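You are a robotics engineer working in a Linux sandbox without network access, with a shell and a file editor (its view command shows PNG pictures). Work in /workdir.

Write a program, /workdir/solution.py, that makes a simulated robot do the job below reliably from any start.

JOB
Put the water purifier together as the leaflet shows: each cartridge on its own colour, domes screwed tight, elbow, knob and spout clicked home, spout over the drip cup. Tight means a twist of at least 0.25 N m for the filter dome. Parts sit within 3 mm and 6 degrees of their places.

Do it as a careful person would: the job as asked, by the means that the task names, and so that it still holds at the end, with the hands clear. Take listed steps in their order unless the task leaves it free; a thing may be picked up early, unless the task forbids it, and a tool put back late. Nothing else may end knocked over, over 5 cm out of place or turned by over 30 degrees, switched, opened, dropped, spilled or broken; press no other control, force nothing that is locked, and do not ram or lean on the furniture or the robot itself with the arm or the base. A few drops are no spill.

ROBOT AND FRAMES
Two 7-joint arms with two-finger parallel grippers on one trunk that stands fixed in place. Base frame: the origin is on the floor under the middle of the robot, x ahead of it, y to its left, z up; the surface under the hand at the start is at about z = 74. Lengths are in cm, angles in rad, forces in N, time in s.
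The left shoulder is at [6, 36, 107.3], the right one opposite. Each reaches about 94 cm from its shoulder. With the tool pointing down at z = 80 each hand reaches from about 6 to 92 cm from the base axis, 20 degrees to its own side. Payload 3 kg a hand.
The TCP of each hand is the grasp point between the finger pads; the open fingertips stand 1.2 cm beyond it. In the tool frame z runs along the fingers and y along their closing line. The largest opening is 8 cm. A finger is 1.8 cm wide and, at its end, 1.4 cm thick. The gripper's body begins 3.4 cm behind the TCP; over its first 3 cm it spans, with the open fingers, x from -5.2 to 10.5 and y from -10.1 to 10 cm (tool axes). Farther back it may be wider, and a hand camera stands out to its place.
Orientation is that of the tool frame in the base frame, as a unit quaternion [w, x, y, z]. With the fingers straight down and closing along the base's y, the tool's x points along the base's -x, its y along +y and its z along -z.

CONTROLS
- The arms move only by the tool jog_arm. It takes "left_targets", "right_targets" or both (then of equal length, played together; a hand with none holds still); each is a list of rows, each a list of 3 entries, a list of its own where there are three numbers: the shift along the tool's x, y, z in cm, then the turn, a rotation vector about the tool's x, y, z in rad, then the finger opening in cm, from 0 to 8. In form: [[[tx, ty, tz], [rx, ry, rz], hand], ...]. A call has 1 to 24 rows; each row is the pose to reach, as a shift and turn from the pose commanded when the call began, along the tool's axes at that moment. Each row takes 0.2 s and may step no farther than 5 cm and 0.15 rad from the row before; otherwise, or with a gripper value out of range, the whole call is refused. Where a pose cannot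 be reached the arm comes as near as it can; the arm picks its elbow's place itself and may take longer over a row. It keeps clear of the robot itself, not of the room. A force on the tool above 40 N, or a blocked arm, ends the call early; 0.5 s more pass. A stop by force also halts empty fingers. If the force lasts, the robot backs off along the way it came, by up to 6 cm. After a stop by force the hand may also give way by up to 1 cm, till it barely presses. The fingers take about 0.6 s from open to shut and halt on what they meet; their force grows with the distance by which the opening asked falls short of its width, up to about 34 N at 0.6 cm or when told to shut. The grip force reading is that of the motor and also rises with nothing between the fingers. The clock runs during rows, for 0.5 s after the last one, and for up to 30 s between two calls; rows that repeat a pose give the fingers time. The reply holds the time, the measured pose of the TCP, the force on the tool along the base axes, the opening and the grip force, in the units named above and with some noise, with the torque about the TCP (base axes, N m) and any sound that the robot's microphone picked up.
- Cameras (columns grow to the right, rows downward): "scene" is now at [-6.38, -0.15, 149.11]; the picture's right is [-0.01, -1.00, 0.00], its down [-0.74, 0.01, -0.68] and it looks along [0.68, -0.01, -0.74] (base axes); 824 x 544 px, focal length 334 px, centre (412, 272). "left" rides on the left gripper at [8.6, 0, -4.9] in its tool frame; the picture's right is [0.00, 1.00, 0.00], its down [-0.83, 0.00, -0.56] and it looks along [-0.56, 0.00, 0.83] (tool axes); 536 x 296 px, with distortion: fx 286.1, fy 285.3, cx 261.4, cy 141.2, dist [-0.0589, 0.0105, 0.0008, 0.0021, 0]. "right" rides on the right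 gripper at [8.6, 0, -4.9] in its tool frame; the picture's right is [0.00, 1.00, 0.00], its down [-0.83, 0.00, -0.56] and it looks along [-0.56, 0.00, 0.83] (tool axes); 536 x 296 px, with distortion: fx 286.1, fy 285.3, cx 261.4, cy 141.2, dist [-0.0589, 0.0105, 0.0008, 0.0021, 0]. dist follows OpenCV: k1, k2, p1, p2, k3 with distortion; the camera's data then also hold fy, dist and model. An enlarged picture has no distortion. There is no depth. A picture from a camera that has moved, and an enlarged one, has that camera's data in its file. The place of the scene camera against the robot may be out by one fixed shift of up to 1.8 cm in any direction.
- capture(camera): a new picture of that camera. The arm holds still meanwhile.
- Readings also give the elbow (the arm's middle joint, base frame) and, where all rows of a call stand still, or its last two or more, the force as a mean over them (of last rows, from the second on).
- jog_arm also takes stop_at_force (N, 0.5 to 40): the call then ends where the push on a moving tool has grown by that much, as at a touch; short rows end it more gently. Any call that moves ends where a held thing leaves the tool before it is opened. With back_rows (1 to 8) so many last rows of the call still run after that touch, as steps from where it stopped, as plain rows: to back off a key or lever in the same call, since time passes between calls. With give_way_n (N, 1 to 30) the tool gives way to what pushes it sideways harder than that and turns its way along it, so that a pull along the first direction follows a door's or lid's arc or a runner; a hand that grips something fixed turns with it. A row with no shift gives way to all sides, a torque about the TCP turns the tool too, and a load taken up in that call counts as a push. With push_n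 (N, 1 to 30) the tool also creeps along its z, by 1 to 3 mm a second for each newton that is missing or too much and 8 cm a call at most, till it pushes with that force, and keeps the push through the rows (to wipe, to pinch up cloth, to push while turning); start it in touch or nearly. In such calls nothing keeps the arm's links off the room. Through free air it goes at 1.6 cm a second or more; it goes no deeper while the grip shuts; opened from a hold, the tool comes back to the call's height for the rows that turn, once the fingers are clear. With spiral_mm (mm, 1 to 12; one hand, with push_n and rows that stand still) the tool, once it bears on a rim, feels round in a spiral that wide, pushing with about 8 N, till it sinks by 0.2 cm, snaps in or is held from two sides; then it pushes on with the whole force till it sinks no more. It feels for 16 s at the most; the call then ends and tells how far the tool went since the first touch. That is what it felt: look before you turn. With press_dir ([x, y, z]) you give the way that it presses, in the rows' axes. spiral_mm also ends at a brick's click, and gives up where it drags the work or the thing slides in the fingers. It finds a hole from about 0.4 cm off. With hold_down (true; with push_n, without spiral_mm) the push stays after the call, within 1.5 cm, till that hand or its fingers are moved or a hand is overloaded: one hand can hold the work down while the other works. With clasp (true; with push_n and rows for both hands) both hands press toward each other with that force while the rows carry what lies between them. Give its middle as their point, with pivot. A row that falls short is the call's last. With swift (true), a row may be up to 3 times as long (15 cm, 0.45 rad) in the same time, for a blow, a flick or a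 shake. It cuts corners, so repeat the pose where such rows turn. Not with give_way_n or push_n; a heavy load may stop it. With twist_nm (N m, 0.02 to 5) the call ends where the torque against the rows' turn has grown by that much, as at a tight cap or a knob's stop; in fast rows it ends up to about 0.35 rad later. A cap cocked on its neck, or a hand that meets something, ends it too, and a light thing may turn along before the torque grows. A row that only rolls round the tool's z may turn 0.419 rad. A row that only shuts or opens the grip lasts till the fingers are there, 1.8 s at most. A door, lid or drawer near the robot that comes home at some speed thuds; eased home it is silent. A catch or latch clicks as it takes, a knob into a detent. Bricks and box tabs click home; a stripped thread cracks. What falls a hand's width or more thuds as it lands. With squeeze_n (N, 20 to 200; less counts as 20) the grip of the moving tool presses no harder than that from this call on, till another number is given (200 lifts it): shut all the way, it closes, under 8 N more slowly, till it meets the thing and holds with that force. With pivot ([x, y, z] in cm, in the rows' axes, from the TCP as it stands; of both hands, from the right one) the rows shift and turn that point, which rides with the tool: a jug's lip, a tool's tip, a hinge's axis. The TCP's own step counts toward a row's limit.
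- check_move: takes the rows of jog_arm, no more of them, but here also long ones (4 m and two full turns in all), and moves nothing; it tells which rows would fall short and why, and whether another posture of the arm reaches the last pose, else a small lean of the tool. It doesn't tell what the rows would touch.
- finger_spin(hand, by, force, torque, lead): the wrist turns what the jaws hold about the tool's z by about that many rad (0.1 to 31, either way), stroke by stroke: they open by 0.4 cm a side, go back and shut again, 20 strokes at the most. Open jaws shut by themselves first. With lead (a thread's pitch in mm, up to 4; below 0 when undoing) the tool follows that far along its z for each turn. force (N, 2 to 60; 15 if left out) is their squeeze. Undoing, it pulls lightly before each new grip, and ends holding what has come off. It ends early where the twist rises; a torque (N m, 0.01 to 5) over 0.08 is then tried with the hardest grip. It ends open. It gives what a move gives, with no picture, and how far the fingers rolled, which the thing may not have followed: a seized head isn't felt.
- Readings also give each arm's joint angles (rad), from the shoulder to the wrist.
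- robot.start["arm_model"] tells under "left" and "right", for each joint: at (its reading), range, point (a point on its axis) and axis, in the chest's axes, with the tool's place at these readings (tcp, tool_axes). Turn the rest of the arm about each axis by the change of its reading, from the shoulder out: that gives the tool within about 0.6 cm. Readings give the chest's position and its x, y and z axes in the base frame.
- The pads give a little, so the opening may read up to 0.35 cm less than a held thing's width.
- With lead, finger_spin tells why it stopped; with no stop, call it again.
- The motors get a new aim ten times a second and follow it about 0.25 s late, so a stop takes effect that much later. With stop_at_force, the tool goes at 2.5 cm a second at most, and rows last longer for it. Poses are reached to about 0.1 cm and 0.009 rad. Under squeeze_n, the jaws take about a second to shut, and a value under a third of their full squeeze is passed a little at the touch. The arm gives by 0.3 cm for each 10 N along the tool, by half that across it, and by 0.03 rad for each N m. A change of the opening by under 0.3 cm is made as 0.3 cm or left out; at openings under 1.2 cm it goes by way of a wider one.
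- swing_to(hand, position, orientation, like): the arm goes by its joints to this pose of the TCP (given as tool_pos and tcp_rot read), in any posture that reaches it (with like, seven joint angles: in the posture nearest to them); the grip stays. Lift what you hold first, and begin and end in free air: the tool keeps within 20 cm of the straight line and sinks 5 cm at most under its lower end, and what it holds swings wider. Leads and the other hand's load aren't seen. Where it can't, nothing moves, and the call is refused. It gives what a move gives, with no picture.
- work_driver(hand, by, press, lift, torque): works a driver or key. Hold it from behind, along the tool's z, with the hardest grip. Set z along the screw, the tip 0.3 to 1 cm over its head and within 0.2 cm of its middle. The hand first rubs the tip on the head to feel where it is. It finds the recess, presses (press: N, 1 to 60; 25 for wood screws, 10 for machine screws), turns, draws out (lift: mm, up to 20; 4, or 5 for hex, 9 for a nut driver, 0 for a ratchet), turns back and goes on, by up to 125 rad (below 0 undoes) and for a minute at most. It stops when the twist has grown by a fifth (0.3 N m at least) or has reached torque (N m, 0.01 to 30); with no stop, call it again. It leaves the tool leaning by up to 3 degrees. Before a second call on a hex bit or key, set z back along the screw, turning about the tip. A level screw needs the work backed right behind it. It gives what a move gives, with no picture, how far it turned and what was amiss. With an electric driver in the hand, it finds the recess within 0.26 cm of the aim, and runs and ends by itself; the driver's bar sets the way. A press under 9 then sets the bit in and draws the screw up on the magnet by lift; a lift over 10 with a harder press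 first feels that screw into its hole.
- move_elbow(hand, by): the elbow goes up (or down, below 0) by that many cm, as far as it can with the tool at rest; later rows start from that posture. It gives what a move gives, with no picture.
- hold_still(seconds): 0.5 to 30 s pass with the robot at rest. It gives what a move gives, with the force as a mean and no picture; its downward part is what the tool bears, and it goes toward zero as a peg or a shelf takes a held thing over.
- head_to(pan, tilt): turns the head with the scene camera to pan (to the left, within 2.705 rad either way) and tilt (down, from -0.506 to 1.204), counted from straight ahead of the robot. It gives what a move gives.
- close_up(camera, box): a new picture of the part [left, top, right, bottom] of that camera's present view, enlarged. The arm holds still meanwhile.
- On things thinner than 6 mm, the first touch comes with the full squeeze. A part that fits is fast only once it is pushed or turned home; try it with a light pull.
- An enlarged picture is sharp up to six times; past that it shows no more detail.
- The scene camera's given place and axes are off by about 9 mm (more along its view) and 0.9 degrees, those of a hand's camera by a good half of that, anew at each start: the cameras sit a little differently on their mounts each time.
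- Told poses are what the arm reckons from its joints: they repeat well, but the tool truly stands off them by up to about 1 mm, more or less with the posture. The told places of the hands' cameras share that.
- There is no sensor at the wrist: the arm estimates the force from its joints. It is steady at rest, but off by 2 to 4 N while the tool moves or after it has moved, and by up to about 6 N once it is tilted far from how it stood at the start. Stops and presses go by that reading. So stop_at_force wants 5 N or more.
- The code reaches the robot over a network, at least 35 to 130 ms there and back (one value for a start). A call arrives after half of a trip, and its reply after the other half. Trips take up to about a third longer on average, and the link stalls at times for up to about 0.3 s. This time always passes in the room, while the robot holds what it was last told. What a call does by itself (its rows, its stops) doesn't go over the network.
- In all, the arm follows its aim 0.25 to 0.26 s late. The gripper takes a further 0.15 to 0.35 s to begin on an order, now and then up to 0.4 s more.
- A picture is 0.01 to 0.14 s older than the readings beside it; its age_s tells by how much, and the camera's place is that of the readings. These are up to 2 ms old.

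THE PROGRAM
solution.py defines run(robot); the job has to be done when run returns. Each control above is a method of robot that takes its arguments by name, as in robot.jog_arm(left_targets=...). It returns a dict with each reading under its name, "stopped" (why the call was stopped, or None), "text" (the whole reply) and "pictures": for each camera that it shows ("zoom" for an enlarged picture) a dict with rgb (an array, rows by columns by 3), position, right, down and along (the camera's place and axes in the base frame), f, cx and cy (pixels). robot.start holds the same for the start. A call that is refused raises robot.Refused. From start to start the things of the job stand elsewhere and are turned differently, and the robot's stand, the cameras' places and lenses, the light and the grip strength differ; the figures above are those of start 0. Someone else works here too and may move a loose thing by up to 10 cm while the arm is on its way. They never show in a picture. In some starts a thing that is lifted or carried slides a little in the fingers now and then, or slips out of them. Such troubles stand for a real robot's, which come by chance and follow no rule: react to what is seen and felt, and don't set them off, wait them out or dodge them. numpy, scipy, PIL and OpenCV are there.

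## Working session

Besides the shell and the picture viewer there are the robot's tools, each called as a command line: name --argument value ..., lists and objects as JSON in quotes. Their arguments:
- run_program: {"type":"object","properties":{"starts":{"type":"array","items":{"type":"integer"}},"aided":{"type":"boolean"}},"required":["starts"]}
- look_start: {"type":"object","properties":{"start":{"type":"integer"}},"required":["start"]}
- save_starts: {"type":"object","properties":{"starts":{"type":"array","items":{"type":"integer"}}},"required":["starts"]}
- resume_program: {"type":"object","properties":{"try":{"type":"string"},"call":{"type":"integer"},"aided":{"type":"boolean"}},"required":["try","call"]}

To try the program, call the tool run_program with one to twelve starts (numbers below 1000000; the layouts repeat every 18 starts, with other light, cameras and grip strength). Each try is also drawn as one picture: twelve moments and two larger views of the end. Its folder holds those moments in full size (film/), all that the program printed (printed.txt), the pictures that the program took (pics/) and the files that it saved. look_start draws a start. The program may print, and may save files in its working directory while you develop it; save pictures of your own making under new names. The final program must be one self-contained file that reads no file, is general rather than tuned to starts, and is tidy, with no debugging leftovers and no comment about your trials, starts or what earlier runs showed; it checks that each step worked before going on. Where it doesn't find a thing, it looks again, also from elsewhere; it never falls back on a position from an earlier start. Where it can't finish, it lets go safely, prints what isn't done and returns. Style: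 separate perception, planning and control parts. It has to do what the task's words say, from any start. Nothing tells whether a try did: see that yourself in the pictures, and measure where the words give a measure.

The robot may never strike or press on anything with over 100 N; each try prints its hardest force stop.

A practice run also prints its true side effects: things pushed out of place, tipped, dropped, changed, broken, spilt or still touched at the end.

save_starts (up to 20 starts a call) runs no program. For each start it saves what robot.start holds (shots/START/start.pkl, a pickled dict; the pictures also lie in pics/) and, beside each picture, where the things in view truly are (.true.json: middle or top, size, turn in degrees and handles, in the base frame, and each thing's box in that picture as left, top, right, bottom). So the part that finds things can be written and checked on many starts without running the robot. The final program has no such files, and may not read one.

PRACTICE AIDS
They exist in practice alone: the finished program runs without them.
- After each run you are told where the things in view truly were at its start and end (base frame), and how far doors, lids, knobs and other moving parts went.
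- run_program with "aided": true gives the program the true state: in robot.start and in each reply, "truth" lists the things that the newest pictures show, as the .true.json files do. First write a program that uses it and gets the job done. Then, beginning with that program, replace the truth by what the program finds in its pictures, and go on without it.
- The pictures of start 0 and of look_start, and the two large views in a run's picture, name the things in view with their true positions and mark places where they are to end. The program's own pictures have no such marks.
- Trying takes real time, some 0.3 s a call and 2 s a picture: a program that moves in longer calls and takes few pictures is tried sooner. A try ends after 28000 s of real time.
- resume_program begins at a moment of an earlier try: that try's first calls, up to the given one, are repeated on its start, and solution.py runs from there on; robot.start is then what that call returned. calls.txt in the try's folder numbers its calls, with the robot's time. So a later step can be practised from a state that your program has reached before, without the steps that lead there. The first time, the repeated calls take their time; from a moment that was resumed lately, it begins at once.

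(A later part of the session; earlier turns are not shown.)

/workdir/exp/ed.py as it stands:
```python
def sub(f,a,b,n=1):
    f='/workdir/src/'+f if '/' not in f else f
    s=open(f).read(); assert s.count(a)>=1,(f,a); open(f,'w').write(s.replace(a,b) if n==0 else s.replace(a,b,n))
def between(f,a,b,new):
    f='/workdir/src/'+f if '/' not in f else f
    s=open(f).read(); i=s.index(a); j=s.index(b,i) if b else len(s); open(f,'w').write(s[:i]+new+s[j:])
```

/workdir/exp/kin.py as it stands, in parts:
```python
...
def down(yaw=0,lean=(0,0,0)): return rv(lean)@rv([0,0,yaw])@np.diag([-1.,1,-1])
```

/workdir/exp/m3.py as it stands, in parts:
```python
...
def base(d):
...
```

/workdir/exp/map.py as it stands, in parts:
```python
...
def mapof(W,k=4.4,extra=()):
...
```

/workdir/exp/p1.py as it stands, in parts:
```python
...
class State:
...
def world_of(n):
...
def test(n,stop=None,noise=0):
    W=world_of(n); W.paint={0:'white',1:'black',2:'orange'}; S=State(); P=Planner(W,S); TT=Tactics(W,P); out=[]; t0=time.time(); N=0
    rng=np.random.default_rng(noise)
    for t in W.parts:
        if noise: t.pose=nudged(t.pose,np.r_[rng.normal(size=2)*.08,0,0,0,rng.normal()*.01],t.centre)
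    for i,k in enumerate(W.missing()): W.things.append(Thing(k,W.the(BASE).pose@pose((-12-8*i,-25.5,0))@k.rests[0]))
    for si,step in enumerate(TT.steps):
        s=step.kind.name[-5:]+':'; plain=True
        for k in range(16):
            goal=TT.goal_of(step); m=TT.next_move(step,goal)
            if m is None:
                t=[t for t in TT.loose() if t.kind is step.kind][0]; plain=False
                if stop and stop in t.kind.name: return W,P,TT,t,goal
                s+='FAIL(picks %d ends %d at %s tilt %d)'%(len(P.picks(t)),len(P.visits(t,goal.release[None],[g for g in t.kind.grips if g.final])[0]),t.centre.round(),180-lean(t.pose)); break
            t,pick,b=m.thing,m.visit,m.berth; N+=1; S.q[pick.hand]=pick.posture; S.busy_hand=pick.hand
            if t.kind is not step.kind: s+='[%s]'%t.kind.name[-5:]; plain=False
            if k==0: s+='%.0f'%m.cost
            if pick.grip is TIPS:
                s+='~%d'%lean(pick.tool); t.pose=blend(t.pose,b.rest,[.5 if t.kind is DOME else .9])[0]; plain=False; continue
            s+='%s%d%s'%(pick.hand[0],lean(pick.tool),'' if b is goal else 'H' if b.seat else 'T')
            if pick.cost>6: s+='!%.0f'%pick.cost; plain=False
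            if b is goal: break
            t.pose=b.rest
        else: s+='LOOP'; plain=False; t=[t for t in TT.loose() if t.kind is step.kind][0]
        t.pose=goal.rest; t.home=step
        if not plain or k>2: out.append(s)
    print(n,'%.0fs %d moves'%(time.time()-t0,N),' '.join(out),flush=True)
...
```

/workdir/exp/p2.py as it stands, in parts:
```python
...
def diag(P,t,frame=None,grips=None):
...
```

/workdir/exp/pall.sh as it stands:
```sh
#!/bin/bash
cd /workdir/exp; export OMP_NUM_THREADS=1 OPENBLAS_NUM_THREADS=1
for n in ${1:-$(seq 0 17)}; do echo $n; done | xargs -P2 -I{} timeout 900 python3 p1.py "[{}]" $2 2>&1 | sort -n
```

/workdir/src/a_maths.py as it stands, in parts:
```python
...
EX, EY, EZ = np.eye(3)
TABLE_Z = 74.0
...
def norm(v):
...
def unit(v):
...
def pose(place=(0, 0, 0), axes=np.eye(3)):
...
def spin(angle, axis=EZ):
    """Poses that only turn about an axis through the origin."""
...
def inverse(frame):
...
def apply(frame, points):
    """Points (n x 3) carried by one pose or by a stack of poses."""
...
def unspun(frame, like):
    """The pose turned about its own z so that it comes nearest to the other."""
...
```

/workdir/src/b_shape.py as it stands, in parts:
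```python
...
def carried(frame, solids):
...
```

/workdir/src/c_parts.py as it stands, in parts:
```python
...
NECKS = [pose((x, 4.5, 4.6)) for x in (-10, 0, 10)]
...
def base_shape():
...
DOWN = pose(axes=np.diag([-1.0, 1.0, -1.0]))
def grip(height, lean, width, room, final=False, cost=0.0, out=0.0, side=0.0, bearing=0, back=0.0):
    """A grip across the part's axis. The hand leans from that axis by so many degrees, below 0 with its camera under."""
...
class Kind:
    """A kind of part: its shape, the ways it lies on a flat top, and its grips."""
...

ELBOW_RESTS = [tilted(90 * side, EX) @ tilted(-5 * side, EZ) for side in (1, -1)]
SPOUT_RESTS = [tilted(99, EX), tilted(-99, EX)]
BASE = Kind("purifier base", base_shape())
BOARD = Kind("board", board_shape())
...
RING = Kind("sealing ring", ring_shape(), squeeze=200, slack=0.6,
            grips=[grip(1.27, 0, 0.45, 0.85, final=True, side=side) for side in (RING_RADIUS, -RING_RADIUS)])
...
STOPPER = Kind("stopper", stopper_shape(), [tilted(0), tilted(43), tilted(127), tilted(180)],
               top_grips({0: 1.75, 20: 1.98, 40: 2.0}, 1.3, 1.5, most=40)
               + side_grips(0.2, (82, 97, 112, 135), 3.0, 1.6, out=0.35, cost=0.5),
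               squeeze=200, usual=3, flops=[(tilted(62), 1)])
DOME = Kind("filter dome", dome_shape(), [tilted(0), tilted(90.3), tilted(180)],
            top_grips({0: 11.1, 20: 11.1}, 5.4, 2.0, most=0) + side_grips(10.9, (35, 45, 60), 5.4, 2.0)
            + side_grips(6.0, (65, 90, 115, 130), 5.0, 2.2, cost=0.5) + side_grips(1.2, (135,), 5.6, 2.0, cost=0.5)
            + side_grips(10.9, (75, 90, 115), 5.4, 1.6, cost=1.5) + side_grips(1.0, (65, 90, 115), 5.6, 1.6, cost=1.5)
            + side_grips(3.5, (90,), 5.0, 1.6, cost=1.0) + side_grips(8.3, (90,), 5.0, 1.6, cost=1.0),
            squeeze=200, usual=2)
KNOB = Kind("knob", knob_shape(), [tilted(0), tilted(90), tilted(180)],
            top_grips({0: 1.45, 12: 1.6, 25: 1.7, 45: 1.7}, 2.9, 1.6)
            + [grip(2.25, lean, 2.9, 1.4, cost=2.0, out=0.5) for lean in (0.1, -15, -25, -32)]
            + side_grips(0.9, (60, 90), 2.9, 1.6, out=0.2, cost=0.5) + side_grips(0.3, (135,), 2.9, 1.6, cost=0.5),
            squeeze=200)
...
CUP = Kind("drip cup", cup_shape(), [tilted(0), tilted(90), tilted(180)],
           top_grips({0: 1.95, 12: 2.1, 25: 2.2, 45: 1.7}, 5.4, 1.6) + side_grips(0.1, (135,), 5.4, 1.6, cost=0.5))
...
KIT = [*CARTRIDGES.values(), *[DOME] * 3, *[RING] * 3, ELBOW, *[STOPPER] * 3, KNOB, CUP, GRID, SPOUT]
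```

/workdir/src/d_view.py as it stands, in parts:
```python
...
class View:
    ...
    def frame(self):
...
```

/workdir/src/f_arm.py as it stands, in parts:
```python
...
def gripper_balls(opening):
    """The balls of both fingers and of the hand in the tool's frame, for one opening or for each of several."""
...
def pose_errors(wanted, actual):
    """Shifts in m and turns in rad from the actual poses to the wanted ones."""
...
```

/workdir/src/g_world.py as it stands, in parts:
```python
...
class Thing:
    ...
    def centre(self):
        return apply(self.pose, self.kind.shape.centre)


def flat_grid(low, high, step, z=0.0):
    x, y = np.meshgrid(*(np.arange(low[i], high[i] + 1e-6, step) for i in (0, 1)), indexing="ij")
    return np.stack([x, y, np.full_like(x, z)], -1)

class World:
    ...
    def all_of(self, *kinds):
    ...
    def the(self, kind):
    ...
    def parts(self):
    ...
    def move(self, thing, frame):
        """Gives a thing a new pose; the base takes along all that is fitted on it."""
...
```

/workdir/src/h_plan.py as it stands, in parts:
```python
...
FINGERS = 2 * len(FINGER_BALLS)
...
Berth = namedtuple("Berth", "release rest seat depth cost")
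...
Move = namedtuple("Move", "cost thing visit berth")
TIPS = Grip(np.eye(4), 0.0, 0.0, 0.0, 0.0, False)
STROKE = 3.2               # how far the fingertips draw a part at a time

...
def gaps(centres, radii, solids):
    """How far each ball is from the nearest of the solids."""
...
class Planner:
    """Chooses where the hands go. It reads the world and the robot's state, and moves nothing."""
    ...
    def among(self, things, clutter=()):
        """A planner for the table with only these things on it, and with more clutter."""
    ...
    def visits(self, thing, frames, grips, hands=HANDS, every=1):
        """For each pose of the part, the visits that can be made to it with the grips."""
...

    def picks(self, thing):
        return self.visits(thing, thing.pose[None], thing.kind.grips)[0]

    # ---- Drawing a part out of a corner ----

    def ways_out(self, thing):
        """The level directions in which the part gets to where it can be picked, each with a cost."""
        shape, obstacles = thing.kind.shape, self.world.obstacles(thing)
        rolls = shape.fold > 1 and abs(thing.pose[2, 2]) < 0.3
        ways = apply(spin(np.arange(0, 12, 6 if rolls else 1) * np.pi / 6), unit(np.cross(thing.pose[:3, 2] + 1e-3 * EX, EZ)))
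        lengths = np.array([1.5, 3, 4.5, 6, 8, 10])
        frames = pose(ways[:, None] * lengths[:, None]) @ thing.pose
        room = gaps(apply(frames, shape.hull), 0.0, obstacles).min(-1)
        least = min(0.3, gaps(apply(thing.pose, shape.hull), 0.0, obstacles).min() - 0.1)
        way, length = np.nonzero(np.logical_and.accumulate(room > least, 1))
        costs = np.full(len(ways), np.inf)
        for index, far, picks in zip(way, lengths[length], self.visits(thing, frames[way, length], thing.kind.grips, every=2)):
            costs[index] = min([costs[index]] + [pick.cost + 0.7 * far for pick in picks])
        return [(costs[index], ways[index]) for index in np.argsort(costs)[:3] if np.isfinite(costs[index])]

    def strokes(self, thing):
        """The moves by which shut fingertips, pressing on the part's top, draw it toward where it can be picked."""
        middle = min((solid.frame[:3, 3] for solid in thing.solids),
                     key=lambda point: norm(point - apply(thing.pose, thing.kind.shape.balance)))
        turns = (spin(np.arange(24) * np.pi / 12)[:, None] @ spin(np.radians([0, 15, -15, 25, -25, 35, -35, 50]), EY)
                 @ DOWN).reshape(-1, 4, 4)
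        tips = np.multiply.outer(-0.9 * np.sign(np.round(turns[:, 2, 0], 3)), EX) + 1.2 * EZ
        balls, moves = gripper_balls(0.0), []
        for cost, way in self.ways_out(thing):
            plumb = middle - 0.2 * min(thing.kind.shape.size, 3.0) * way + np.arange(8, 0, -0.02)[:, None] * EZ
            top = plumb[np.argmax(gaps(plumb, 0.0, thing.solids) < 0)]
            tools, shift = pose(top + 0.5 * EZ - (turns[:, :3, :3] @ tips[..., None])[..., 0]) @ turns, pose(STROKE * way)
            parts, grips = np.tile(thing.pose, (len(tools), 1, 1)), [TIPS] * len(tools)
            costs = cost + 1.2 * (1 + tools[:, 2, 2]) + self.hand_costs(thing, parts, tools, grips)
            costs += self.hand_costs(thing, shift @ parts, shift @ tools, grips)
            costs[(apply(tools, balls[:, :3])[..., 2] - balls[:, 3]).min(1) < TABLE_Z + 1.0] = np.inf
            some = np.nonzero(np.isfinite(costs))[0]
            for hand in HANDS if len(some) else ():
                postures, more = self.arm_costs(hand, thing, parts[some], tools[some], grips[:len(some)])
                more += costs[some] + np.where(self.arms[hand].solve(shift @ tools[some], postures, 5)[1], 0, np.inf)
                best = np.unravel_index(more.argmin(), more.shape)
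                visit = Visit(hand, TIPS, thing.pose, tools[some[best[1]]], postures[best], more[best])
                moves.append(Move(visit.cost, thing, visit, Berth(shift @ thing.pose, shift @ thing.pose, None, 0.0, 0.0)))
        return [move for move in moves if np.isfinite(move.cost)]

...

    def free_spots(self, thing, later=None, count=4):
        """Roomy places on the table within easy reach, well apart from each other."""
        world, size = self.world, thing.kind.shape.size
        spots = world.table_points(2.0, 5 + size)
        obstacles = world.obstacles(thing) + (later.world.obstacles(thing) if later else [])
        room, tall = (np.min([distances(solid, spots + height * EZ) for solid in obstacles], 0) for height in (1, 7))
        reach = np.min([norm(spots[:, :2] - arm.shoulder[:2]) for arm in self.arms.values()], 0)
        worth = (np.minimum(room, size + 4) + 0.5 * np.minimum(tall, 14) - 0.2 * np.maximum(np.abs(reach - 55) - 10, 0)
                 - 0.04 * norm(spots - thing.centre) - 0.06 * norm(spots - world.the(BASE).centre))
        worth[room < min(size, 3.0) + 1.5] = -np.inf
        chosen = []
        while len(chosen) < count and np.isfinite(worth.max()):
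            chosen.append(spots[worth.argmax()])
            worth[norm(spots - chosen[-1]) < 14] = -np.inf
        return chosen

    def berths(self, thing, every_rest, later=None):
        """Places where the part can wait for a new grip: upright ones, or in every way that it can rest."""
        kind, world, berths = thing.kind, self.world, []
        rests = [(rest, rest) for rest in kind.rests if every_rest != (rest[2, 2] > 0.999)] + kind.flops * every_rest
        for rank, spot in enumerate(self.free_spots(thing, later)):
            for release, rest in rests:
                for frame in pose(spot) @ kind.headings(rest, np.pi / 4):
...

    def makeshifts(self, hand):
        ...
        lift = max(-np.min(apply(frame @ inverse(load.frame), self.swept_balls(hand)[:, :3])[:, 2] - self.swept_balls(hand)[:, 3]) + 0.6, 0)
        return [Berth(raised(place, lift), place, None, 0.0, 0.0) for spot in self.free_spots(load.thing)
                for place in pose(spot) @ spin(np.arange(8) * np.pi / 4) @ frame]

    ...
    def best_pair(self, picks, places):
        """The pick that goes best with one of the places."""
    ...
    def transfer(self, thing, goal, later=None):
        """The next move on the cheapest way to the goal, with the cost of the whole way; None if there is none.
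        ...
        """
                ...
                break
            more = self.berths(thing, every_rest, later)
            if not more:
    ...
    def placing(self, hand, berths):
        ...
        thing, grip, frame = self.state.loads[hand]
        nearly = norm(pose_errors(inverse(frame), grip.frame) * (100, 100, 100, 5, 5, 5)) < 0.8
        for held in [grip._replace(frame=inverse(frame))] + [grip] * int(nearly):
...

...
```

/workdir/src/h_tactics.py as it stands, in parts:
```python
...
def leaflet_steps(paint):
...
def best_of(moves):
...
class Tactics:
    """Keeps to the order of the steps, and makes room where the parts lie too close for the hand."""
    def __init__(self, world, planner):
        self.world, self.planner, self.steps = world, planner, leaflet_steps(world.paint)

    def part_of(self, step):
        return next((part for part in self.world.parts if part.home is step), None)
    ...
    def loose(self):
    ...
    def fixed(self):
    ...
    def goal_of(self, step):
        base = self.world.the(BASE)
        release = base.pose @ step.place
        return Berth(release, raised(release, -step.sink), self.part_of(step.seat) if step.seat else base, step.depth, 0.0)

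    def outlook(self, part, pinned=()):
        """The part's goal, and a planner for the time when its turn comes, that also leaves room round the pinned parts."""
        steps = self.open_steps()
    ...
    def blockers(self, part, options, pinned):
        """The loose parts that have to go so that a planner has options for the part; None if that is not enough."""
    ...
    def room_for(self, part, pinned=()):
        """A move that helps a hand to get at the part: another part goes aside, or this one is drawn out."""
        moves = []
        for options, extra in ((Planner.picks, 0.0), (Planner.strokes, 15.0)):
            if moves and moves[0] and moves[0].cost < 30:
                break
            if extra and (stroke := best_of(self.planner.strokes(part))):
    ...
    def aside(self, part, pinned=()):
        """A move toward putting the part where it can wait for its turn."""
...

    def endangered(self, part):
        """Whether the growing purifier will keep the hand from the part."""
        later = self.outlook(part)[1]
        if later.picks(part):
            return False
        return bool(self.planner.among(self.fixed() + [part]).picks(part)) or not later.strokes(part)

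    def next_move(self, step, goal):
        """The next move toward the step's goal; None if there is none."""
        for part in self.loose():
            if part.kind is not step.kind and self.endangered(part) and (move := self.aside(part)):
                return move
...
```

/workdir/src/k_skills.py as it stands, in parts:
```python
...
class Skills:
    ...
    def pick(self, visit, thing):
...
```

```bash
cd /workdir/exp; export OMP_NUM_THREADS=1 OPENBLAS_NUM_THREADS=1; python3 - <<'E'
from p2 import *
for n in range(18):
    W=world_of(n); B=W.the(BASE).pose
    print(n,[round(min(norm((a.shoulder-(B@k)[:3,3])[:2]) for a in ARMS.values()),1) for k in NECKS],end=' ')
print(ARMS['left'].shoulder,ARMS['left'].limits)
W=world_of(0); P=Planner(W,State()); k=W.the(KNOB); P2=P.among([t for t in W.things if t.kind not in KIT]+[k])
nrm=W.walls[0].frame[:3,1]
for h,out in ((2.25,.5),(2.4,.5),(2.5,.7),(2.6,.8),(2.7,.9)):
  for lean in (-28,-32,-35,-38,62,66):
    g=grip(h,lean,2.9,1.4,out=out); parts=k.pose@spin(np.arange(360)*np.pi/180); tools=parts@g.frame; b=gripper_balls(g.opening)
    c=apply(tools,b[:,:3]); wg=gaps(c,b[:,3],W.walls); j=wg.min(1).argmax(); z=c[j,:,2]-b[:,3]-74
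    print(h,out,lean,'wall %.2f(b%d) floorH %.2f'%(wg[j].min(),wg[j].argmin(),z[FINGERS:].min()),'wall at 7deg %.2f'%wg[(j+7)%360].min(),'tip corner',apply(g.frame,np.array([[.9,0,1.2],[-.9,0,1.2]]))[:,[0,2]].round(2).tolist())
print(FINGERS)
E
```

```text
0 [np.float64(76.6), np.float64(78.0), np.float64(76.4)] 1 [np.float64(54.1), np.float64(50.7), np.float64(49.1)] 2 [np.float64(71.7), np.float64(67.9), np.float64(65.3)] 3 [np.float64(64.7), np.float64(60.8), np.float64(58.0)] 4 [np.float64(65.2), np.float64(61.7), np.float64(59.7)] 5 [np.float64(59.7), np.float64(57.2), np.float64(56.5)] 6 [np.float64(62.8), np.float64(61.1), np.float64(61.0)] 7 [np.float64(61.3), np.float64(57.3), np.float64(54.8)] 8 [np.float64(72.5), np.float64(78.2), np.float64(80.5)] 9 [np.float64(67.8), np.float64(73.0), np.float64(69.8)] 10 [np.float64(64.1), np.float64(60.5), np.float64(58.5)] 11 [np.float64(76.4), np.float64(72.4), np.float64(69.6)] 12 [np.float64(62.2), np.float64(67.4), np.float64(65.5)] 13 [np.float64(52.2), np.float64(48.8), np.float64(47.3)] 14 [np.float64(63.2), np.float64(60.1), np.float64(58.5)] 15 [np.float64(60.8), np.float64(57.2), np.float64(55.2)] 16 [np.float64(70.0), np.float64(66.7), np.float64(64.7)] 17 [np.float64(72.1), np.float64(68.7), np.float64(66.7)] [  6.   36.  107.3] [[-2.862 -1.728 -2.862  0.105 -2.862 -0.576 -3.648]
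 [ 2.862  1.728  2.862  3.037  2.862  3.124  2.077]]
2.25 0.5 -28 wall -0.14(b38) floorH 0.78 wall at 7deg -0.24 tip corner [[-0.73, 0.77], [0.86, 1.61]]
2.25 0.5 -32 wall 0.36(b38) floorH 0.07 wall at 7deg 0.26 tip corner [[-0.63, 0.76], [0.9, 1.71]]
2.25 0.5 -35 wall 0.67(b11) floorH -0.46 wall at 7deg 0.28 tip corner [[-0.55, 0.75], [0.93, 1.78]]
2.25 0.5 -38 wall 0.65(b11) floorH -0.99 wall at 7deg 0.26 tip corner [[-0.47, 0.75], [0.95, 1.86]]
2.25 0.5 62 wall 0.60(b42) floorH 0.05 wall at 7deg 0.22 tip corner [[-0.98, 2.48], [-0.14, 0.89]]
2.25 0.5 66 wall 0.61(b5) floorH -0.45 wall at 7deg 0.23 tip corner [[-0.96, 2.58], [-0.23, 0.94]]
2.4 0.5 -28 wall -0.14(b38) floorH 0.93 wall at 7deg -0.24 tip corner [[-0.73, 0.92], [0.86, 1.76]]
2.4 0.5 -32 wall 0.36(b38) floorH 0.22 wall at 7deg 0.26 tip corner [[-0.63, 0.91], [0.9, 1.86]]
2.4 0.5 -35 wall 0.67(b11) floorH -0.31 wall at 7deg 0.28 tip corner [[-0.55, 0.9], [0.93, 1.93]]
2.4 0.5 -38 wall 0.65(b11) floorH -0.84 wall at 7deg 0.26 tip corner [[-0.47, 0.9], [0.95, 2.01]]
2.4 0.5 62 wall 0.60(b42) floorH 0.20 wall at 7deg 0.22 tip corner [[-0.98, 2.63], [-0.14, 1.04]]
2.4 0.5 66 wall 0.61(b5) floorH -0.30 wall at 7deg 0.23 tip corner [[-0.96, 2.73], [-0.23, 1.09]]
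2.5 0.7 -28 wall 0.06(b38) floorH 1.03 wall at 7deg -0.04 tip corner [[-0.93, 1.02], [0.66, 1.86]]
2.5 0.7 -32 wall 0.56(b38) floorH 0.32 wall at 7deg 0.46 tip corner [[-0.83, 1.01], [0.7, 1.96]]
2.5 0.7 -35 wall 0.87(b11) floorH -0.21 wall at 7deg 0.48 tip corner [[-0.75, 1.0], [0.73, 2.03]]
2.5 0.7 -38 wall 0.85(b11) floorH -0.74 wall at 7deg 0.46 tip corner [[-0.67, 1.0], [0.75, 2.11]]
2.5 0.7 62 wall 0.80(b42) floorH 0.30 wall at 7deg 0.42 tip corner [[-0.78, 2.73], [0.06, 1.14]]
2.5 0.7 66 wall 0.81(b5) floorH -0.20 wall at 7deg 0.43 tip corner [[-0.76, 2.83], [-0.03, 1.19]]
2.6 0.8 -28 wall 0.16(b38) floorH 1.13 wall at 7deg 0.06 tip corner [[-1.03, 1.12], [0.56, 1.96]]
2.6 0.8 -32 wall 0.66(b38) floorH 0.42 wall at 7deg 0.56 tip corner [[-0.93, 1.11], [0.6, 2.06]]
2.6 0.8 -35 wall 0.97(b11) floorH -0.11 wall at 7deg 0.58 tip corner [[-0.85, 1.1], [0.63, 2.13]]
2.6 0.8 -38 wall 0.95(b11) floorH -0.64 wall at 7deg 0.56 tip corner [[-0.77, 1.1], [0.65, 2.21]]
2.6 0.8 62 wall 0.90(b42) floorH 0.40 wall at 7deg 0.52 tip corner [[-0.68, 2.83], [0.16, 1.24]]
2.6 0.8 66 wall 0.91(b5) floorH -0.10 wall at 7deg 0.53 tip corner [[-0.66, 2.93], [0.07, 1.29]]
2.7 0.9 -28 wall 0.26(b38) floorH 1.23 wall at 7deg 0.16 tip corner [[-1.13, 1.22], [0.46, 2.06]]
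2.7 0.9 -32 wall 0.76(b38) floorH 0.52 wall at 7deg 0.66 tip corner [[-1.03, 1.21], [0.5, 2.16]]
2.7 0.9 -35 wall 1.07(b11) floorH -0.01 wall at 7deg 0.68 tip corner [[-0.95, 1.2], [0.53, 2.23]]
2.7 0.9 -38 wall 1.05(b11) floorH -0.54 wall at 7deg 0.66 tip corner [[-0.87, 1.2], [0.55, 2.31]]
2.7 0.9 62 wall 1.00(b42) floorH 0.50 wall at 7deg 0.62 tip corner [[-0.58, 2.93], [0.26, 1.34]]
2.7 0.9 66 wall 1.01(b5) floorH 0.00 wall at 7deg 0.63 tip corner [[-0.56, 3.03], [0.17, 1.39]]
20
```

```bash
cd /workdir/exp; export OMP_NUM_THREADS=1 OPENBLAS_NUM_THREADS=1; python3 - <<'E'
from ed import *
sub('c_parts.py','''            + [grip(2.25, lean, 2.9, 1.4, cost=2.0, out=0.5) for lean in (0.1, -15, -25, -32)]''','''            + [grip(2.25, lean, 2.9, 1.4, cost=2.0, out=0.5) for lean in (0, -15, -25)]''')
sub('c_parts.py','''BASE = Kind("purifier base", base_shape())''','''BASE = Kind("purifier base", base_shape(), squeeze=200, grips=neck_grips())''')
sub('c_parts.py','''ELBOW_RESTS = [''','''def neck_grips():
    grips = [grip(0.1, lean, 4.5, 2.0, bearing=bearing) for bearing in range(0, 360, 30) for lean in (0, -20, 20)]
    return [each._replace(frame=neck @ each.frame) for neck in NECKS for each in grips]


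ELBOW_RESTS = [''')
sub('h_plan.py','''    def picks(self, thing):
        return self.visits(thing, thing.pose[None], thing.kind.grips)[0]

    # ---- Drawing a part out of a corner ----
''','''    def picks(self, thing):
        """The visits by which a part can be taken; round ones are tried square to the wall or to the table."""
        frame = thing.pose
        if thing.kind.shape.fold > 1:
            level = self.world.walls[0].frame[:3, 0] if abs(frame[2, 2]) > 0.97 else np.cross(frame[:3, 2], EZ)
            frame = frame @ spin(np.arctan2(level @ frame[:3, 1], level @ frame[:3, 0]))
        return self.visits(thing, frame[None], thing.kind.grips)[0]

    # ---- Drawing things over the table ----

    def hauls(self, base):
        """The moves that draw the base nearer, if a neck lies too far out for a hand that points straight down."""
        spans = [min(((arm.shoulder - (base.pose @ neck)[:3, 3]) * (1, 1, 0) for arm in self.arms.values()), key=norm)
                 for neck in NECKS]
        span = max(spans, key=norm)
        frame = pose(unit(span) * min(norm(span) - FARTHEST + 1.0, 3.5)) @ base.pose
        others = np.vstack([apply(thing.pose, thing.kind.shape.hull) for thing in self.world.things if thing is not base])
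        if norm(span) < FARTHEST or gaps(others, 0.0, carried(frame, BASE.shape.solids)).min() < 0.3:
            return []
        starts, ends = self.visits(base, np.array([base.pose, frame]), BASE.grips)
        cost, visit = self.best_pair(starts, ends)
        return [Move(cost, base, visit, Berth(frame, frame, None, 0.0, 0.0))] if np.isfinite(cost) else []
''')
sub('h_plan.py','''STROKE = 3.2 ''','''FARTHEST = 78.5            # from a shoulder, for a hand that brings a dome straight down
STROKE = 3.2 ''')
sub('h_plan.py','''        rolls = shape.fold > 1 and abs(thing.pose[2, 2]) < 0.3
        ways = apply(spin(np.arange(0, 12, 6 if rolls else 1) * np.pi / 6), unit(np.cross(thing.pose[:3, 2] + 1e-3 * EX, EZ)))''','''        across = unit(np.cross(thing.pose[:3, 2], EZ)) if thing.rolls else self.world.table[:3, 0]
        ways = apply(spin(np.arange(0, 12, 6 if thing.rolls else 1) * np.pi / 6), across)''')
sub('h_plan.py','''        for cost, way in self.ways_out(thing):
            plumb = middle - 0.2 * min(thing.kind.shape.size, 3.0) * way + np.arange(8, 0, -0.02)[:, None] * EZ''','''        leads = (-0.6,) if thing.rolls else (0.0, 0.6) if thing.kind.shape.fold > 1 else (0.0,)
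        for (cost, way), lead in itertools.product(self.ways_out(thing), leads):
            plumb = middle + lead * way + np.arange(8, 0, -0.02)[:, None] * EZ''')
sub('h_plan.py','[0, 15, -15, 25, -25, 35, -35, 50]','[0, 15, -15, 25, -25, 35, -35, 50, 65]')
sub('h_plan.py','''turns = (spin(np.arange(24) * np.pi / 12)[:, None] @ spin(np.radians([0, 15, -15, 25, -25, 35, -35, 50, 65]), EY)
                 @ DOWN).reshape(-1, 4, 4)''','''leans = spin(np.radians([0, 15, -15, 25, -25, 35, -35, 50, 65]), EY)
        turns = (pose(axes=self.world.table[:3, :3]) @ spin(np.arange(24) * np.pi / 12)[:, None] @ leans @ DOWN).reshape(-1, 4, 4)''')
sub('g_world.py','''        return apply(self.pose, self.kind.shape.centre)
''','''        return apply(self.pose, self.kind.shape.centre)

    @property
    def rolls(self):
        return self.kind.shape.fold > 1 and abs(self.pose[2, 2]) < 0.3
''')
sub('h_plan.py','''        nearly = norm(pose_errors(inverse(frame), grip.frame) * (100, 100, 100, 5, 5, 5)) < 0.8''','''        planned = inverse(grip.frame)
        slid = pose_errors(unspun(frame, planned) if thing.kind.shape.fold > 1 else frame, planned)
        nearly = norm(slid * (100, 100, 100, 5, 5, 5)) < 0.8''')
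sub('h_tactics.py','''        self.world, self.planner, self.steps = world, planner, leaflet_steps(world.paint)
''','''        self.world, self.planner, self.steps = world, planner, leaflet_steps(world.paint)
        self.safe = {}             # where parts lie that can wait there for their turn
''')
between('h_tactics.py','    def endangered','    def next_move','''    def endangered(self, part):
        """Whether the growing purifier will keep the hand from the part."""
        if norm(self.safe.get(part, np.inf) - part.centre) < 0.5:
            return False
        later = self.outlook(part)[1]
        if later.picks(part) or (not self.planner.among(self.fixed() + [part]).picks(part) and later.strokes(part)):
            self.safe[part] = part.centre
            return False
        return True

''')
sub('h_tactics.py','''        for part in self.loose():
            if part.kind is not step.kind''','''        base = self.world.the(BASE)
        if step.kind is RING and (blockers := self.blockers(base, Planner.hauls, ())) is not None:
            if move := best_of(self.aside(blocker, (base,)) for blocker in blockers) or best_of(self.planner.hauls(base)):
                return move
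        for part in self.loose():
            if part.kind is not step.kind''')
sub('/workdir/exp/p1.py',"            s+='%s%d%s'%(pick.hand[0]","            if t.kind is BASE: s+='HAUL%.1f'%norm(b.rest[:3,3]-t.pose[:3,3]); W.move(t,b.rest); continue\n            s+='%s%d%s'%(pick.hand[0]")
E
sed -i 's/timeout 900/timeout 250/' pall.sh; time ./pall.sh "0 8 11 15"
```

```text
0 21s 25 moves opper:[ dome]13r0Tr2 knob:[ grid]28r12T~65r25
11 16s 24 moves  ring:[ dome]13r19T[ dome]~34r0
15 14s 27 moves  dome:[p cup]29r11T~65~34~24~15r33Tr0 elbow:[spout]17l34Hl0Tl25Hl0
real	4m10.013s
user	4m59.957s
sys	0m1.106s
```

```bash
cd /workdir/exp; export OMP_NUM_THREADS=1 OPENBLAS_NUM_THREADS=1; timeout 200 python3 - <<'E'
from p2 import *
W=world_of(8); W.paint={0:'white',1:'black',2:'orange'}; P=Planner(W,State()); TT=Tactics(W,P); B=W.the(BASE)
t0=time.time(); print(len(P.picks(B)), P.hauls(B)[:0], len(P.hauls(B)), time.time()-t0)
Q=P.among(TT.fixed()); print(len(Q.hauls(B)))
span=(ARMS['right'].shoulder-(B.pose@NECKS[2])[:3,3])*(1,1,0); frame=pose(unit(span)*3)@B.pose
for t in W.things:
    if t is not B: print(t.kind.name, round(gaps(apply(t.pose,t.kind.shape.hull),0.,carried(frame,BASE.shape.solids)).min(),1),end='; ')
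print([len(v) for v in Q.visits(B,np.array([B.pose,frame]),BASE.grips)])
print([b.kind.name for b in TT.blockers(B,Planner.hauls,())], time.time()-t0)
for p in TT.loose():
    t0=time.time(); print(p.kind.name,p.centre.round(),TT.endangered(p),round(time.time()-t0,1),flush=True)
E
```

```text
81 [] 0 0.10022616386413574
1
leaflet 6.0; board 4.2; block 4.4; white cartridge 4.5; black cartridge 6.0; orange cartridge 6.0; sealing ring 4.4; sealing ring 4.5; sealing ring 6.0; hose elbow 6.0; stopper 0.2; stopper 6.0; stopper 6.0; knob 6.0; spout 6.0; filter dome 3.2; filter dome 4.4; drip cup 6.0; drip grid 6.0; filter dome 6.0; [84, 122]
['stopper'] 2.463561534881592
white cartridge [62. 22. 78.] False 0.1
black cartridge [53. 26. 78.] False 0.1
orange cartridge [52. 37. 78.] False 0.1
sealing ring [53.  5. 76.] False 0.0
sealing ring [55. -2. 76.] False 0.0
sealing ring [51. 12. 76.] False 0.0
hose elbow [45. 20. 75.] False 0.0
stopper [62. -8. 75.] False 0.1
stopper [ 73. -29.  75.] False 0.0
stopper [56. -9. 77.] False 0.1
knob [ 49. -17.  75.] False 0.2
spout [66. 36. 75.] False 0.0
filter dome [ 69. -19.  80.] False 0.2
filter dome [ 78. -18.  80.] False 0.2
drip cup [ 90. -15.  75.] True 0.2
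drip grid [ 61. -34.  75.] False 0.0
filter dome [ 82. -29.  77.] False 0.0
```

```bash
cd /workdir/exp; export OMP_NUM_THREADS=1 OPENBLAS_NUM_THREADS=1; timeout 200 python3 - <<'E'
from p2 import *
W=world_of(8); W.paint={0:'white',1:'black',2:'orange'}; P=Planner(W,State()); TT=Tactics(W,P); B=W.the(BASE)
st=TT.blockers(B,Planner.hauls,())[0]; t0=time.time()
goal,later=TT.outlook(st,(B,)); print(len(P.picks(st)),len(P.visits(st,goal.release[None],[g for g in STOPPER.grips if g.final])[0]))
m=P.transfer(st,goal,later); print(m and (m.cost,m.berth.rest[:3,3]),time.time()-t0)
cup=W.the(CUP); Q=P.among(TT.fixed()+[cup]); print(len(Q.picks(cup)),len(P.picks(cup))); diag(Q,cup); t0=time.time()
print([ (round(c,1),w.round(1)) for c,w in Q.ways_out(cup)],time.time()-t0); print(len(Q.strokes(cup)),time.time()-t0)
print([b.centre.round() for b in TT.blockers(cup,Planner.picks,()) or []])
E
```

```text
110 74
(np.float64(6.180355704139792), array([42.982, 30.313, 75.   ])) 0.6607105731964111
6 0
  g0 lean0   arm [inf, inf] |  g1 lean11   arm [inf, inf] |  g2 lean11   arm [inf, inf] |  g3 lean24   arm [inf, 1.9] r[r1 gap4.1(b0) fr0.13 j0.3] r[r1 gap3.0(b0) fr0.17 j0.2] r[r1 gap-0.9(b0) fr0.02 j0.3] |  g4 lean24   arm [inf, 1.9] r[r1 gap4.1(b0) fr0.13 j0.3] r[r1 gap3.3(b0) fr0.17 j0.2] r[r1 gap2.4(b0) fr0.05 j0.3] |  g5 lean44   arm [inf, inf] r[r1 gap-2.1(b14) fr0.32 j0.2] r[r1 gap-6.0(b8) fr0.18 j0.2] r[r1 gap-1.2(b16) fr-0.04 j0.4] |
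[(np.float64(2.1), array([-1. , -0.2,  0. ])), (np.float64(2.2), array([-0.7, -0.7,  0. ])), (np.float64(2.3), array([-1. ,  0.3,  0. ]))] 1.811894416809082
6 4.48342227935791
[array([ 69., -19.,  80.]), array([ 78., -18.,  80.])]
```

```bash
cd /workdir/exp; export OMP_NUM_THREADS=1 OPENBLAS_NUM_THREADS=1; sed -i "s/^            t,pick,b=m.thing,m.visit,m.berth; N+=1;/            if os.environ.get('V'): print('%.0f'%(time.time()-t0),step.kind.name,'|',m.thing.kind.name,m.thing.centre.round(),m.berth.rest[:3,3].round(),'%.0f'%m.cost,m.visit.grip is TIPS,flush=True)\n&/" p1.py; V=1 timeout 100 python3 p1.py "[8]"
```

```text
3 sealing ring | stopper [62. -8. 75.] [43. 30. 75.] 6 False
5 sealing ring | purifier base [73.  4. 77.] [71.  3. 74.] 2 False
14 sealing ring | filter dome [ 78. -18.  80.] [ 75. -19.  74.] 18 True
23 sealing ring | filter dome [ 77. -19.  80.] [ 74. -16.  74.] 18 True
31 sealing ring | filter dome [ 75. -18.  80.] [ 78. -20.  74.] 18 True
39 sealing ring | filter dome [ 77. -19.  80.] [ 74. -16.  74.] 18 True
47 sealing ring | filter dome [ 75. -18.  80.] [ 78. -20.  74.] 18 True
56 sealing ring | filter dome [ 77. -19.  80.] [ 74. -16.  74.] 18 True
64 sealing ring | filter dome [ 75. -18.  80.] [ 78. -20.  74.] 18 True
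72 sealing ring | filter dome [ 77. -19.  80.] [ 74. -16.  74.] 18 True
80 sealing ring | filter dome [ 75. -18.  80.] [ 78. -20.  74.] 18 True
88 sealing ring | filter dome [ 77. -19.  80.] [ 74. -16.  74.] 18 True
96 sealing ring | filter dome [ 75. -18.  80.] [ 78. -20.  74.] 18 True
```

```bash
cd /workdir/exp; export OMP_NUM_THREADS=1 OPENBLAS_NUM_THREADS=1; timeout 200 python3 - <<'E'
from p2 import *
W=world_of(8); W.paint={0:'white',1:'black',2:'orange'}; P=Planner(W,State()); TT=Tactics(W,P); B=W.the(BASE)
st=TT.blockers(B,Planner.hauls,())[0]; st.pose=P.transfer(st,*TT.outlook(st,(B,))).berth.rest
W.move(B,P.hauls(B)[0].berth.rest)
d=[t for t in W.all_of(DOME) if abs(t.centre[0]-78)<1][0]; cup=W.the(CUP)
goal,later=TT.outlook(d,(cup,)); print(len(P.picks(d)),len(P.visits(d,goal.release[None],[g for g in DOME.grips if g.final])[0]))
print([s.round() for s in P.free_spots(d,later)]); diag(P,d); diag(P,d,goal.release,DOME.grips[:1])
from map import mapof
cv2.imwrite('/workdir/pics/s.png',mapof(W)[...,::-1])
E
```

```text
65 24
[array([78., 51., 74.]), array([77., 65., 74.]), array([57., 45., 74.]), array([99., 10., 74.])]
  g0 lean0   arm [inf, 0.4] r[r1 gap3.2(b0) fr0.71 j0.1] r[r1 gap3.2(b0) fr0.71 j0.1] r[r1 gap3.2(b0) fr0.71 j0.1] |  g1 lean19   arm [inf, 0.4] r[r0 gap5.1(b0) fr-0.25 j0.2] r[r1 gap6.0(b0) fr0.21 j0.1] r[r1 gap6.0(b0) fr0.47 j0.1] |  g2 lean20   arm [inf, 0.5] r[r1 gap1.5(b5) fr0.98 j0.1] r[r1 gap0.8(b5) fr0.96 j0.1] r[r1 gap0.4(b5) fr0.93 j0.1] |  g3 lean35   arm [inf, 0.4] l[r1 gap6.0(b0) fr-0.31 j0.2] l[r1 gap6.0(b0) fr-0.31 j0.2] l[r1 gap6.0(b0) fr-0.31 j0.2] r[r1 gap6.0(b0) fr0.18 j0.1] r[r1 gap6.0(b0) fr0.60 j0.1] r[r1 gap6.0(b0) fr0.84 j0.1] |  g4 lean35   arm [inf, 0.5] l[r1 gap6.0(b0) fr-0.31 j0.2] l[r1 gap6.0(b0) fr-0.31 j0.2] l[r1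 gap6.0(b0) fr-0.31 j0.2] r[r1 gap-1.8(b5) fr0.71 j0.1] r[r1 gap-2.2(b5) fr0.92 j0.1] r[r1 gap-2.3(b5) fr0.93 j0.1] |  g5 lean45   arm [inf, inf] r[r0 gap6.0(b0) fr-0.08 j0.1] r[r1 gap-5.9(b16) fr0.71 j0.1] r[r1 gap-5.6(b16) fr0.32 j0.1] |  g6 lean45   arm [inf, inf] r[r1 gap-5.9(b16) fr0.71 j0.1] r[r1 gap-5.6(b16) fr0.32 j0.1] r[r0 gap6.0(b0) fr-0.06 j0.1] |  g7 lean60   arm [inf, inf] r[r1 gap-9.7(b16) fr0.63 j0.1] r[r1 gap-11.8(b8) fr0.48 j0.1] r[r1 gap-9.7(b16) fr0.60 j0.1] |  g8 lean59   arm [inf, inf] |  g9 lean64 own -0.0  |
  g0 lean0   arm [inf, 0.5] r[r1 gap6.0(b0) fr0.24 j0.2] r[r1 gap6.0(b0) fr0.24 j0.2] r[r1 gap6.0(b0) fr0.24 j0.2] |
```

```bash
cd /workdir/exp; export OMP_NUM_THREADS=1 OPENBLAS_NUM_THREADS=1; python3 - <<'E'
from ed import *
sub('h_plan.py','''def free_spots(self, thing, later=None, count=4):
        """Roomy places on the table within easy reach, well apart from each other."""''','''def free_spots(self, thing, hands, later=None, count=4):
        """Roomy places on the table within easy reach of one of the hands, well apart from each other."""''')
sub('h_plan.py','''norm(spots[:, :2] - arm.shoulder[:2]) for arm in self.arms.values()], 0)''','''norm(spots[:, :2] - self.arms[hand].shoulder[:2]) for hand in hands], 0)''')
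sub('h_plan.py','''worth[room < min(size, 3.0) + 1.5] = -np.inf''','''worth[(room < min(size, 3.0) + 1.5) | (reach > FARTHEST)] = -np.inf''')
sub('h_plan.py','def berths(self, thing, every_rest, later=None):','def berths(self, thing, hands, every_rest, later=None):')
sub('h_plan.py','enumerate(self.free_spots(thing, later)):','enumerate(self.free_spots(thing, hands, later)):')
sub('h_plan.py','self.berths(thing, every_rest, later)','self.berths(thing, {pick.hand for pick in picks}, every_rest, later)')
sub('h_plan.py','for spot in self.free_spots(load.thing)','for spot in self.free_spots(load.thing, [hand])')
sub('h_plan.py','''        balls, moves = gripper_balls(0.0), []
''','''        balls, moves = gripper_balls(0.0), []
        if middle[2] > TABLE_Z + 4.0:
            return moves
''')
sub('h_tactics.py','''        moves = []
        for options, extra in''','''        moves = []
        if self.planner.picks(part):
            return None
        for options, extra in''')
E
V=1 timeout 200 python3 p1.py "[8]"
```

```text
2 sealing ring | stopper [62. -8. 75.] [43. 30. 75.] 6 False
4 sealing ring | purifier base [73.  4. 77.] [71.  3. 74.] 2 False
8 sealing ring | filter dome [ 69. -19.  80.] [ 69. -20.  74.] 21 False
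10 sealing ring | filter dome [ 69. -20.  80.] [ 69. -20.  74.] 21 False
12 sealing ring | filter dome [ 69. -20.  80.] [ 69. -20.  74.] 21 False
14 sealing ring | filter dome [ 69. -20.  80.] [ 69. -20.  74.] 21 False
16 sealing ring | filter dome [ 69. -20.  80.] [ 69. -20.  74.] 21 False
18 sealing ring | filter dome [ 69. -20.  80.] [ 69. -20.  74.] 21 False
20 sealing ring | filter dome [ 69. -20.  80.] [ 69. -20.  74.] 21 False
22 sealing ring | filter dome [ 69. -20.  80.] [ 69. -20.  74.] 21 False
24 sealing ring | filter dome [ 69. -20.  80.] [ 69. -20.  74.] 21 False
26 sealing ring | filter dome [ 69. -20.  80.] [ 69. -20.  74.] 21 False
29 sealing ring | filter dome [ 69. -20.  80.] [ 69. -20.  74.] 21 False
31 sealing ring | filter dome [ 69. -20.  80.] [ 69. -20.  74.] 21 False
33 sealing ring | filter dome [ 69. -20.  80.] [ 69. -20.  74.] 21 False
35 sealing ring | filter dome [ 69. -20.  80.] [ 69. -20.  74.] 21 False
37 sealing ring | filter dome [ 69. -20.  80.] [ 69. -20.  74.] 21 False
39 sealing ring | filter dome [ 69. -20.  80.] [ 69. -20.  74.] 21 False
41 sealing ring | filter dome [ 69. -20.  80.] [ 69. -20.  74.] 21 False
43 sealing ring | filter dome [ 69. -20.  80.] [ 69. -20.  74.] 21 False
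45 sealing ring | filter dome [ 69. -20.  80.] [ 69. -20.  74.] 21 False
47 sealing ring | filter dome [ 69. -20.  80.] [ 69. -20.  74.] 21 False
50 sealing ring | filter dome [ 69. -20.  80.] [ 69. -20.  74.] 21 False
52 sealing ring | filter dome [ 69. -20.  80.] [ 69. -20.  74.] 21 False
54 sealing ring | filter dome [ 69. -20.  80.] [ 69. -20.  74.] 21 False
56 sealing ring | filter dome [ 69. -20.  80.] [ 69. -20.  74.] 21 False
58 sealing ring | filter dome [ 69. -20.  80.] [ 69. -20.  74.] 21 False
60 sealing ring | filter dome [ 69. -20.  80.] [ 69. -20.  74.] 21 False
62 sealing ring | filter dome [ 69. -20.  80.] [ 69. -20.  74.] 21 False
64 sealing ring | filter dome [ 69. -20.  80.] [ 69. -20.  74.] 21 False
66 sealing ring | filter dome [ 69. -20.  80.] [ 69. -20.  74.] 21 False
68 sealing ring | filter dome [ 69. -20.  80.] [ 69. -20.  74.] 21 False
71 sealing ring | filter dome [ 69. -20.  80.] [ 69. -20.  74.] 21 False
73 sealing ring | filter dome [ 69. -20.  80.] [ 69. -20.  74.] 21 False
75 sealing ring | filter dome [ 69. -20.  80.] [ 69. -20.  74.] 21 False
77 sealing ring | filter dome [ 69. -20.  80.] [ 69. -20.  74.] 21 False
79 sealing ring | filter dome [ 69. -20.  80.] [ 69. -20.  74.] 21 False
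81 sealing ring | filter dome [ 69. -20.  80.] [ 69. -20.  74.] 21 False
84 sealing ring | filter dome [ 69. -20.  80.] [ 69. -20.  74.] 21 False
86 sealing ring | filter dome [ 69. -20.  80.] [ 69. -20.  74.] 21 False
88 sealing ring | filter dome [ 69. -20.  80.] [ 69. -20.  74.] 21 False
90 sealing ring | filter dome [ 69. -20.  80.] [ 69. -20.  74.] 21 False
92 sealing ring | filter dome [ 69. -20.  80.] [ 69. -20.  74.] 21 False
94 sealing ring | filter dome [ 69. -20.  80.] [ 69. -20.  74.] 21 False
97 sealing ring | filter dome [ 69. -20.  80.] [ 69. -20.  74.] 21 False
99 sealing ring | filter dome [ 69. -20.  80.] [ 69. -20.  74.] 21 False
101 sealing ring | filter dome [ 69. -20.  80.] [ 69. -20.  74.] 21 False
103 sealing ring | filter dome [ 69. -20.  80.] [ 69. -20.  74.] 21 False
106 white cartridge | filter dome [ 69. -20.  80.] [ 69. -20.  74.] 21 False
108 white cartridge | filter dome [ 69. -20.  80.] [ 69. -20.  74.] 21 False
110 white cartridge | filter dome [ 69. -20.  80.] [ 69. -20.  74.] 21 False
113 white cartridge | filter dome [ 69. -20.  80.] [ 69. -20.  74.] 21 False
115 white cartridge | filter dome [ 69. -20.  80.] [ 69. -20.  74.] 21 False
117 white cartridge | filter dome [ 69. -20.  80.] [ 69. -20.  74.] 21 False
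120 white cartridge | filter dome [ 69. -20.  80.] [ 69. -20.  74.] 21 False
122 white cartridge | filter dome [ 69. -20.  80.] [ 69. -20.  74.] 21 False
124 white cartridge | filter dome [ 69. -20.  80.] [ 69. -20.  74.] 21 False
127 white cartridge | filter dome [ 69. -20.  80.] [ 69. -20.  74.] 21 False
129 white cartridge | filter dome [ 69. -20.  80.] [ 69. -20.  74.] 21 False
132 white cartridge | filter dome [ 69. -20.  80.] [ 69. -20.  74.] 21 False
134 white cartridge | filter dome [ 69. -20.  80.] [ 69. -20.  74.] 21 False
136 white cartridge | filter dome [ 69. -20.  80.] [ 69. -20.  74.] 21 False
139 white cartridge | filter dome [ 69. -20.  80.] [ 69. -20.  74.] 21 False
141 white cartridge | filter dome [ 69. -20.  80.] [ 69. -20.  74.] 21 False
144 black cartridge | filter dome [ 69. -20.  80.] [ 69. -20.  74.] 21 False
146 black cartridge | filter dome [ 69. -20.  80.] [ 69. -20.  74.] 21 False
149 black cartridge | filter dome [ 69. -20.  80.] [ 69. -20.  74.] 21 False
151 black cartridge | filter dome [ 69. -20.  80.] [ 69. -20.  74.] 21 False
154 black cartridge | filter dome [ 69. -20.  80.] [ 69. -20.  74.] 21 False
156 black cartridge | filter dome [ 69. -20.  80.] [ 69. -20.  74.] 21 False
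159 black cartridge | filter dome [ 69. -20.  80.] [ 69. -20.  74.] 21 False
161 black cartridge | filter dome [ 69. -20.  80.] [ 69. -20.  74.] 21 False
164 black cartridge | filter dome [ 69. -20.  80.] [ 69. -20.  74.] 21 False
167 black cartridge | filter dome [ 69. -20.  80.] [ 69. -20.  74.] 21 False
169 black cartridge | filter dome [ 69. -20.  80.] [ 69. -20.  74.] 21 False
172 black cartridge | filter dome [ 69. -20.  80.] [ 69. -20.  74.] 21 False
174 black cartridge | filter dome [ 69. -20.  80.] [ 69. -20.  74.] 21 False
177 black cartridge | filter dome [ 69. -20.  80.] [ 69. -20.  74.] 21 False
179 black cartridge | filter dome [ 69. -20.  80.] [ 69. -20.  74.] 21 False
182 black cartridge | filter dome [ 69. -20.  80.] [ 69. -20.  74.] 21 False
185 orange cartridge | filter dome [ 69. -20.  80.] [ 69. -20.  74.] 21 False
187 orange cartridge | filter dome [ 69. -20.  80.] [ 69. -20.  74.] 21 False
190 orange cartridge | filter dome [ 69. -20.  80.] [ 69. -20.  74.] 21 False
192 orange cartridge | filter dome [ 69. -20.  80.] [ 69. -20.  74.] 21 False
195 orange cartridge | filter dome [ 69. -20.  80.] [ 69. -20.  74.] 21 False
198 orange cartridge | filter dome [ 69. -20.  80.] [ 69. -20.  74.] 21 False
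```

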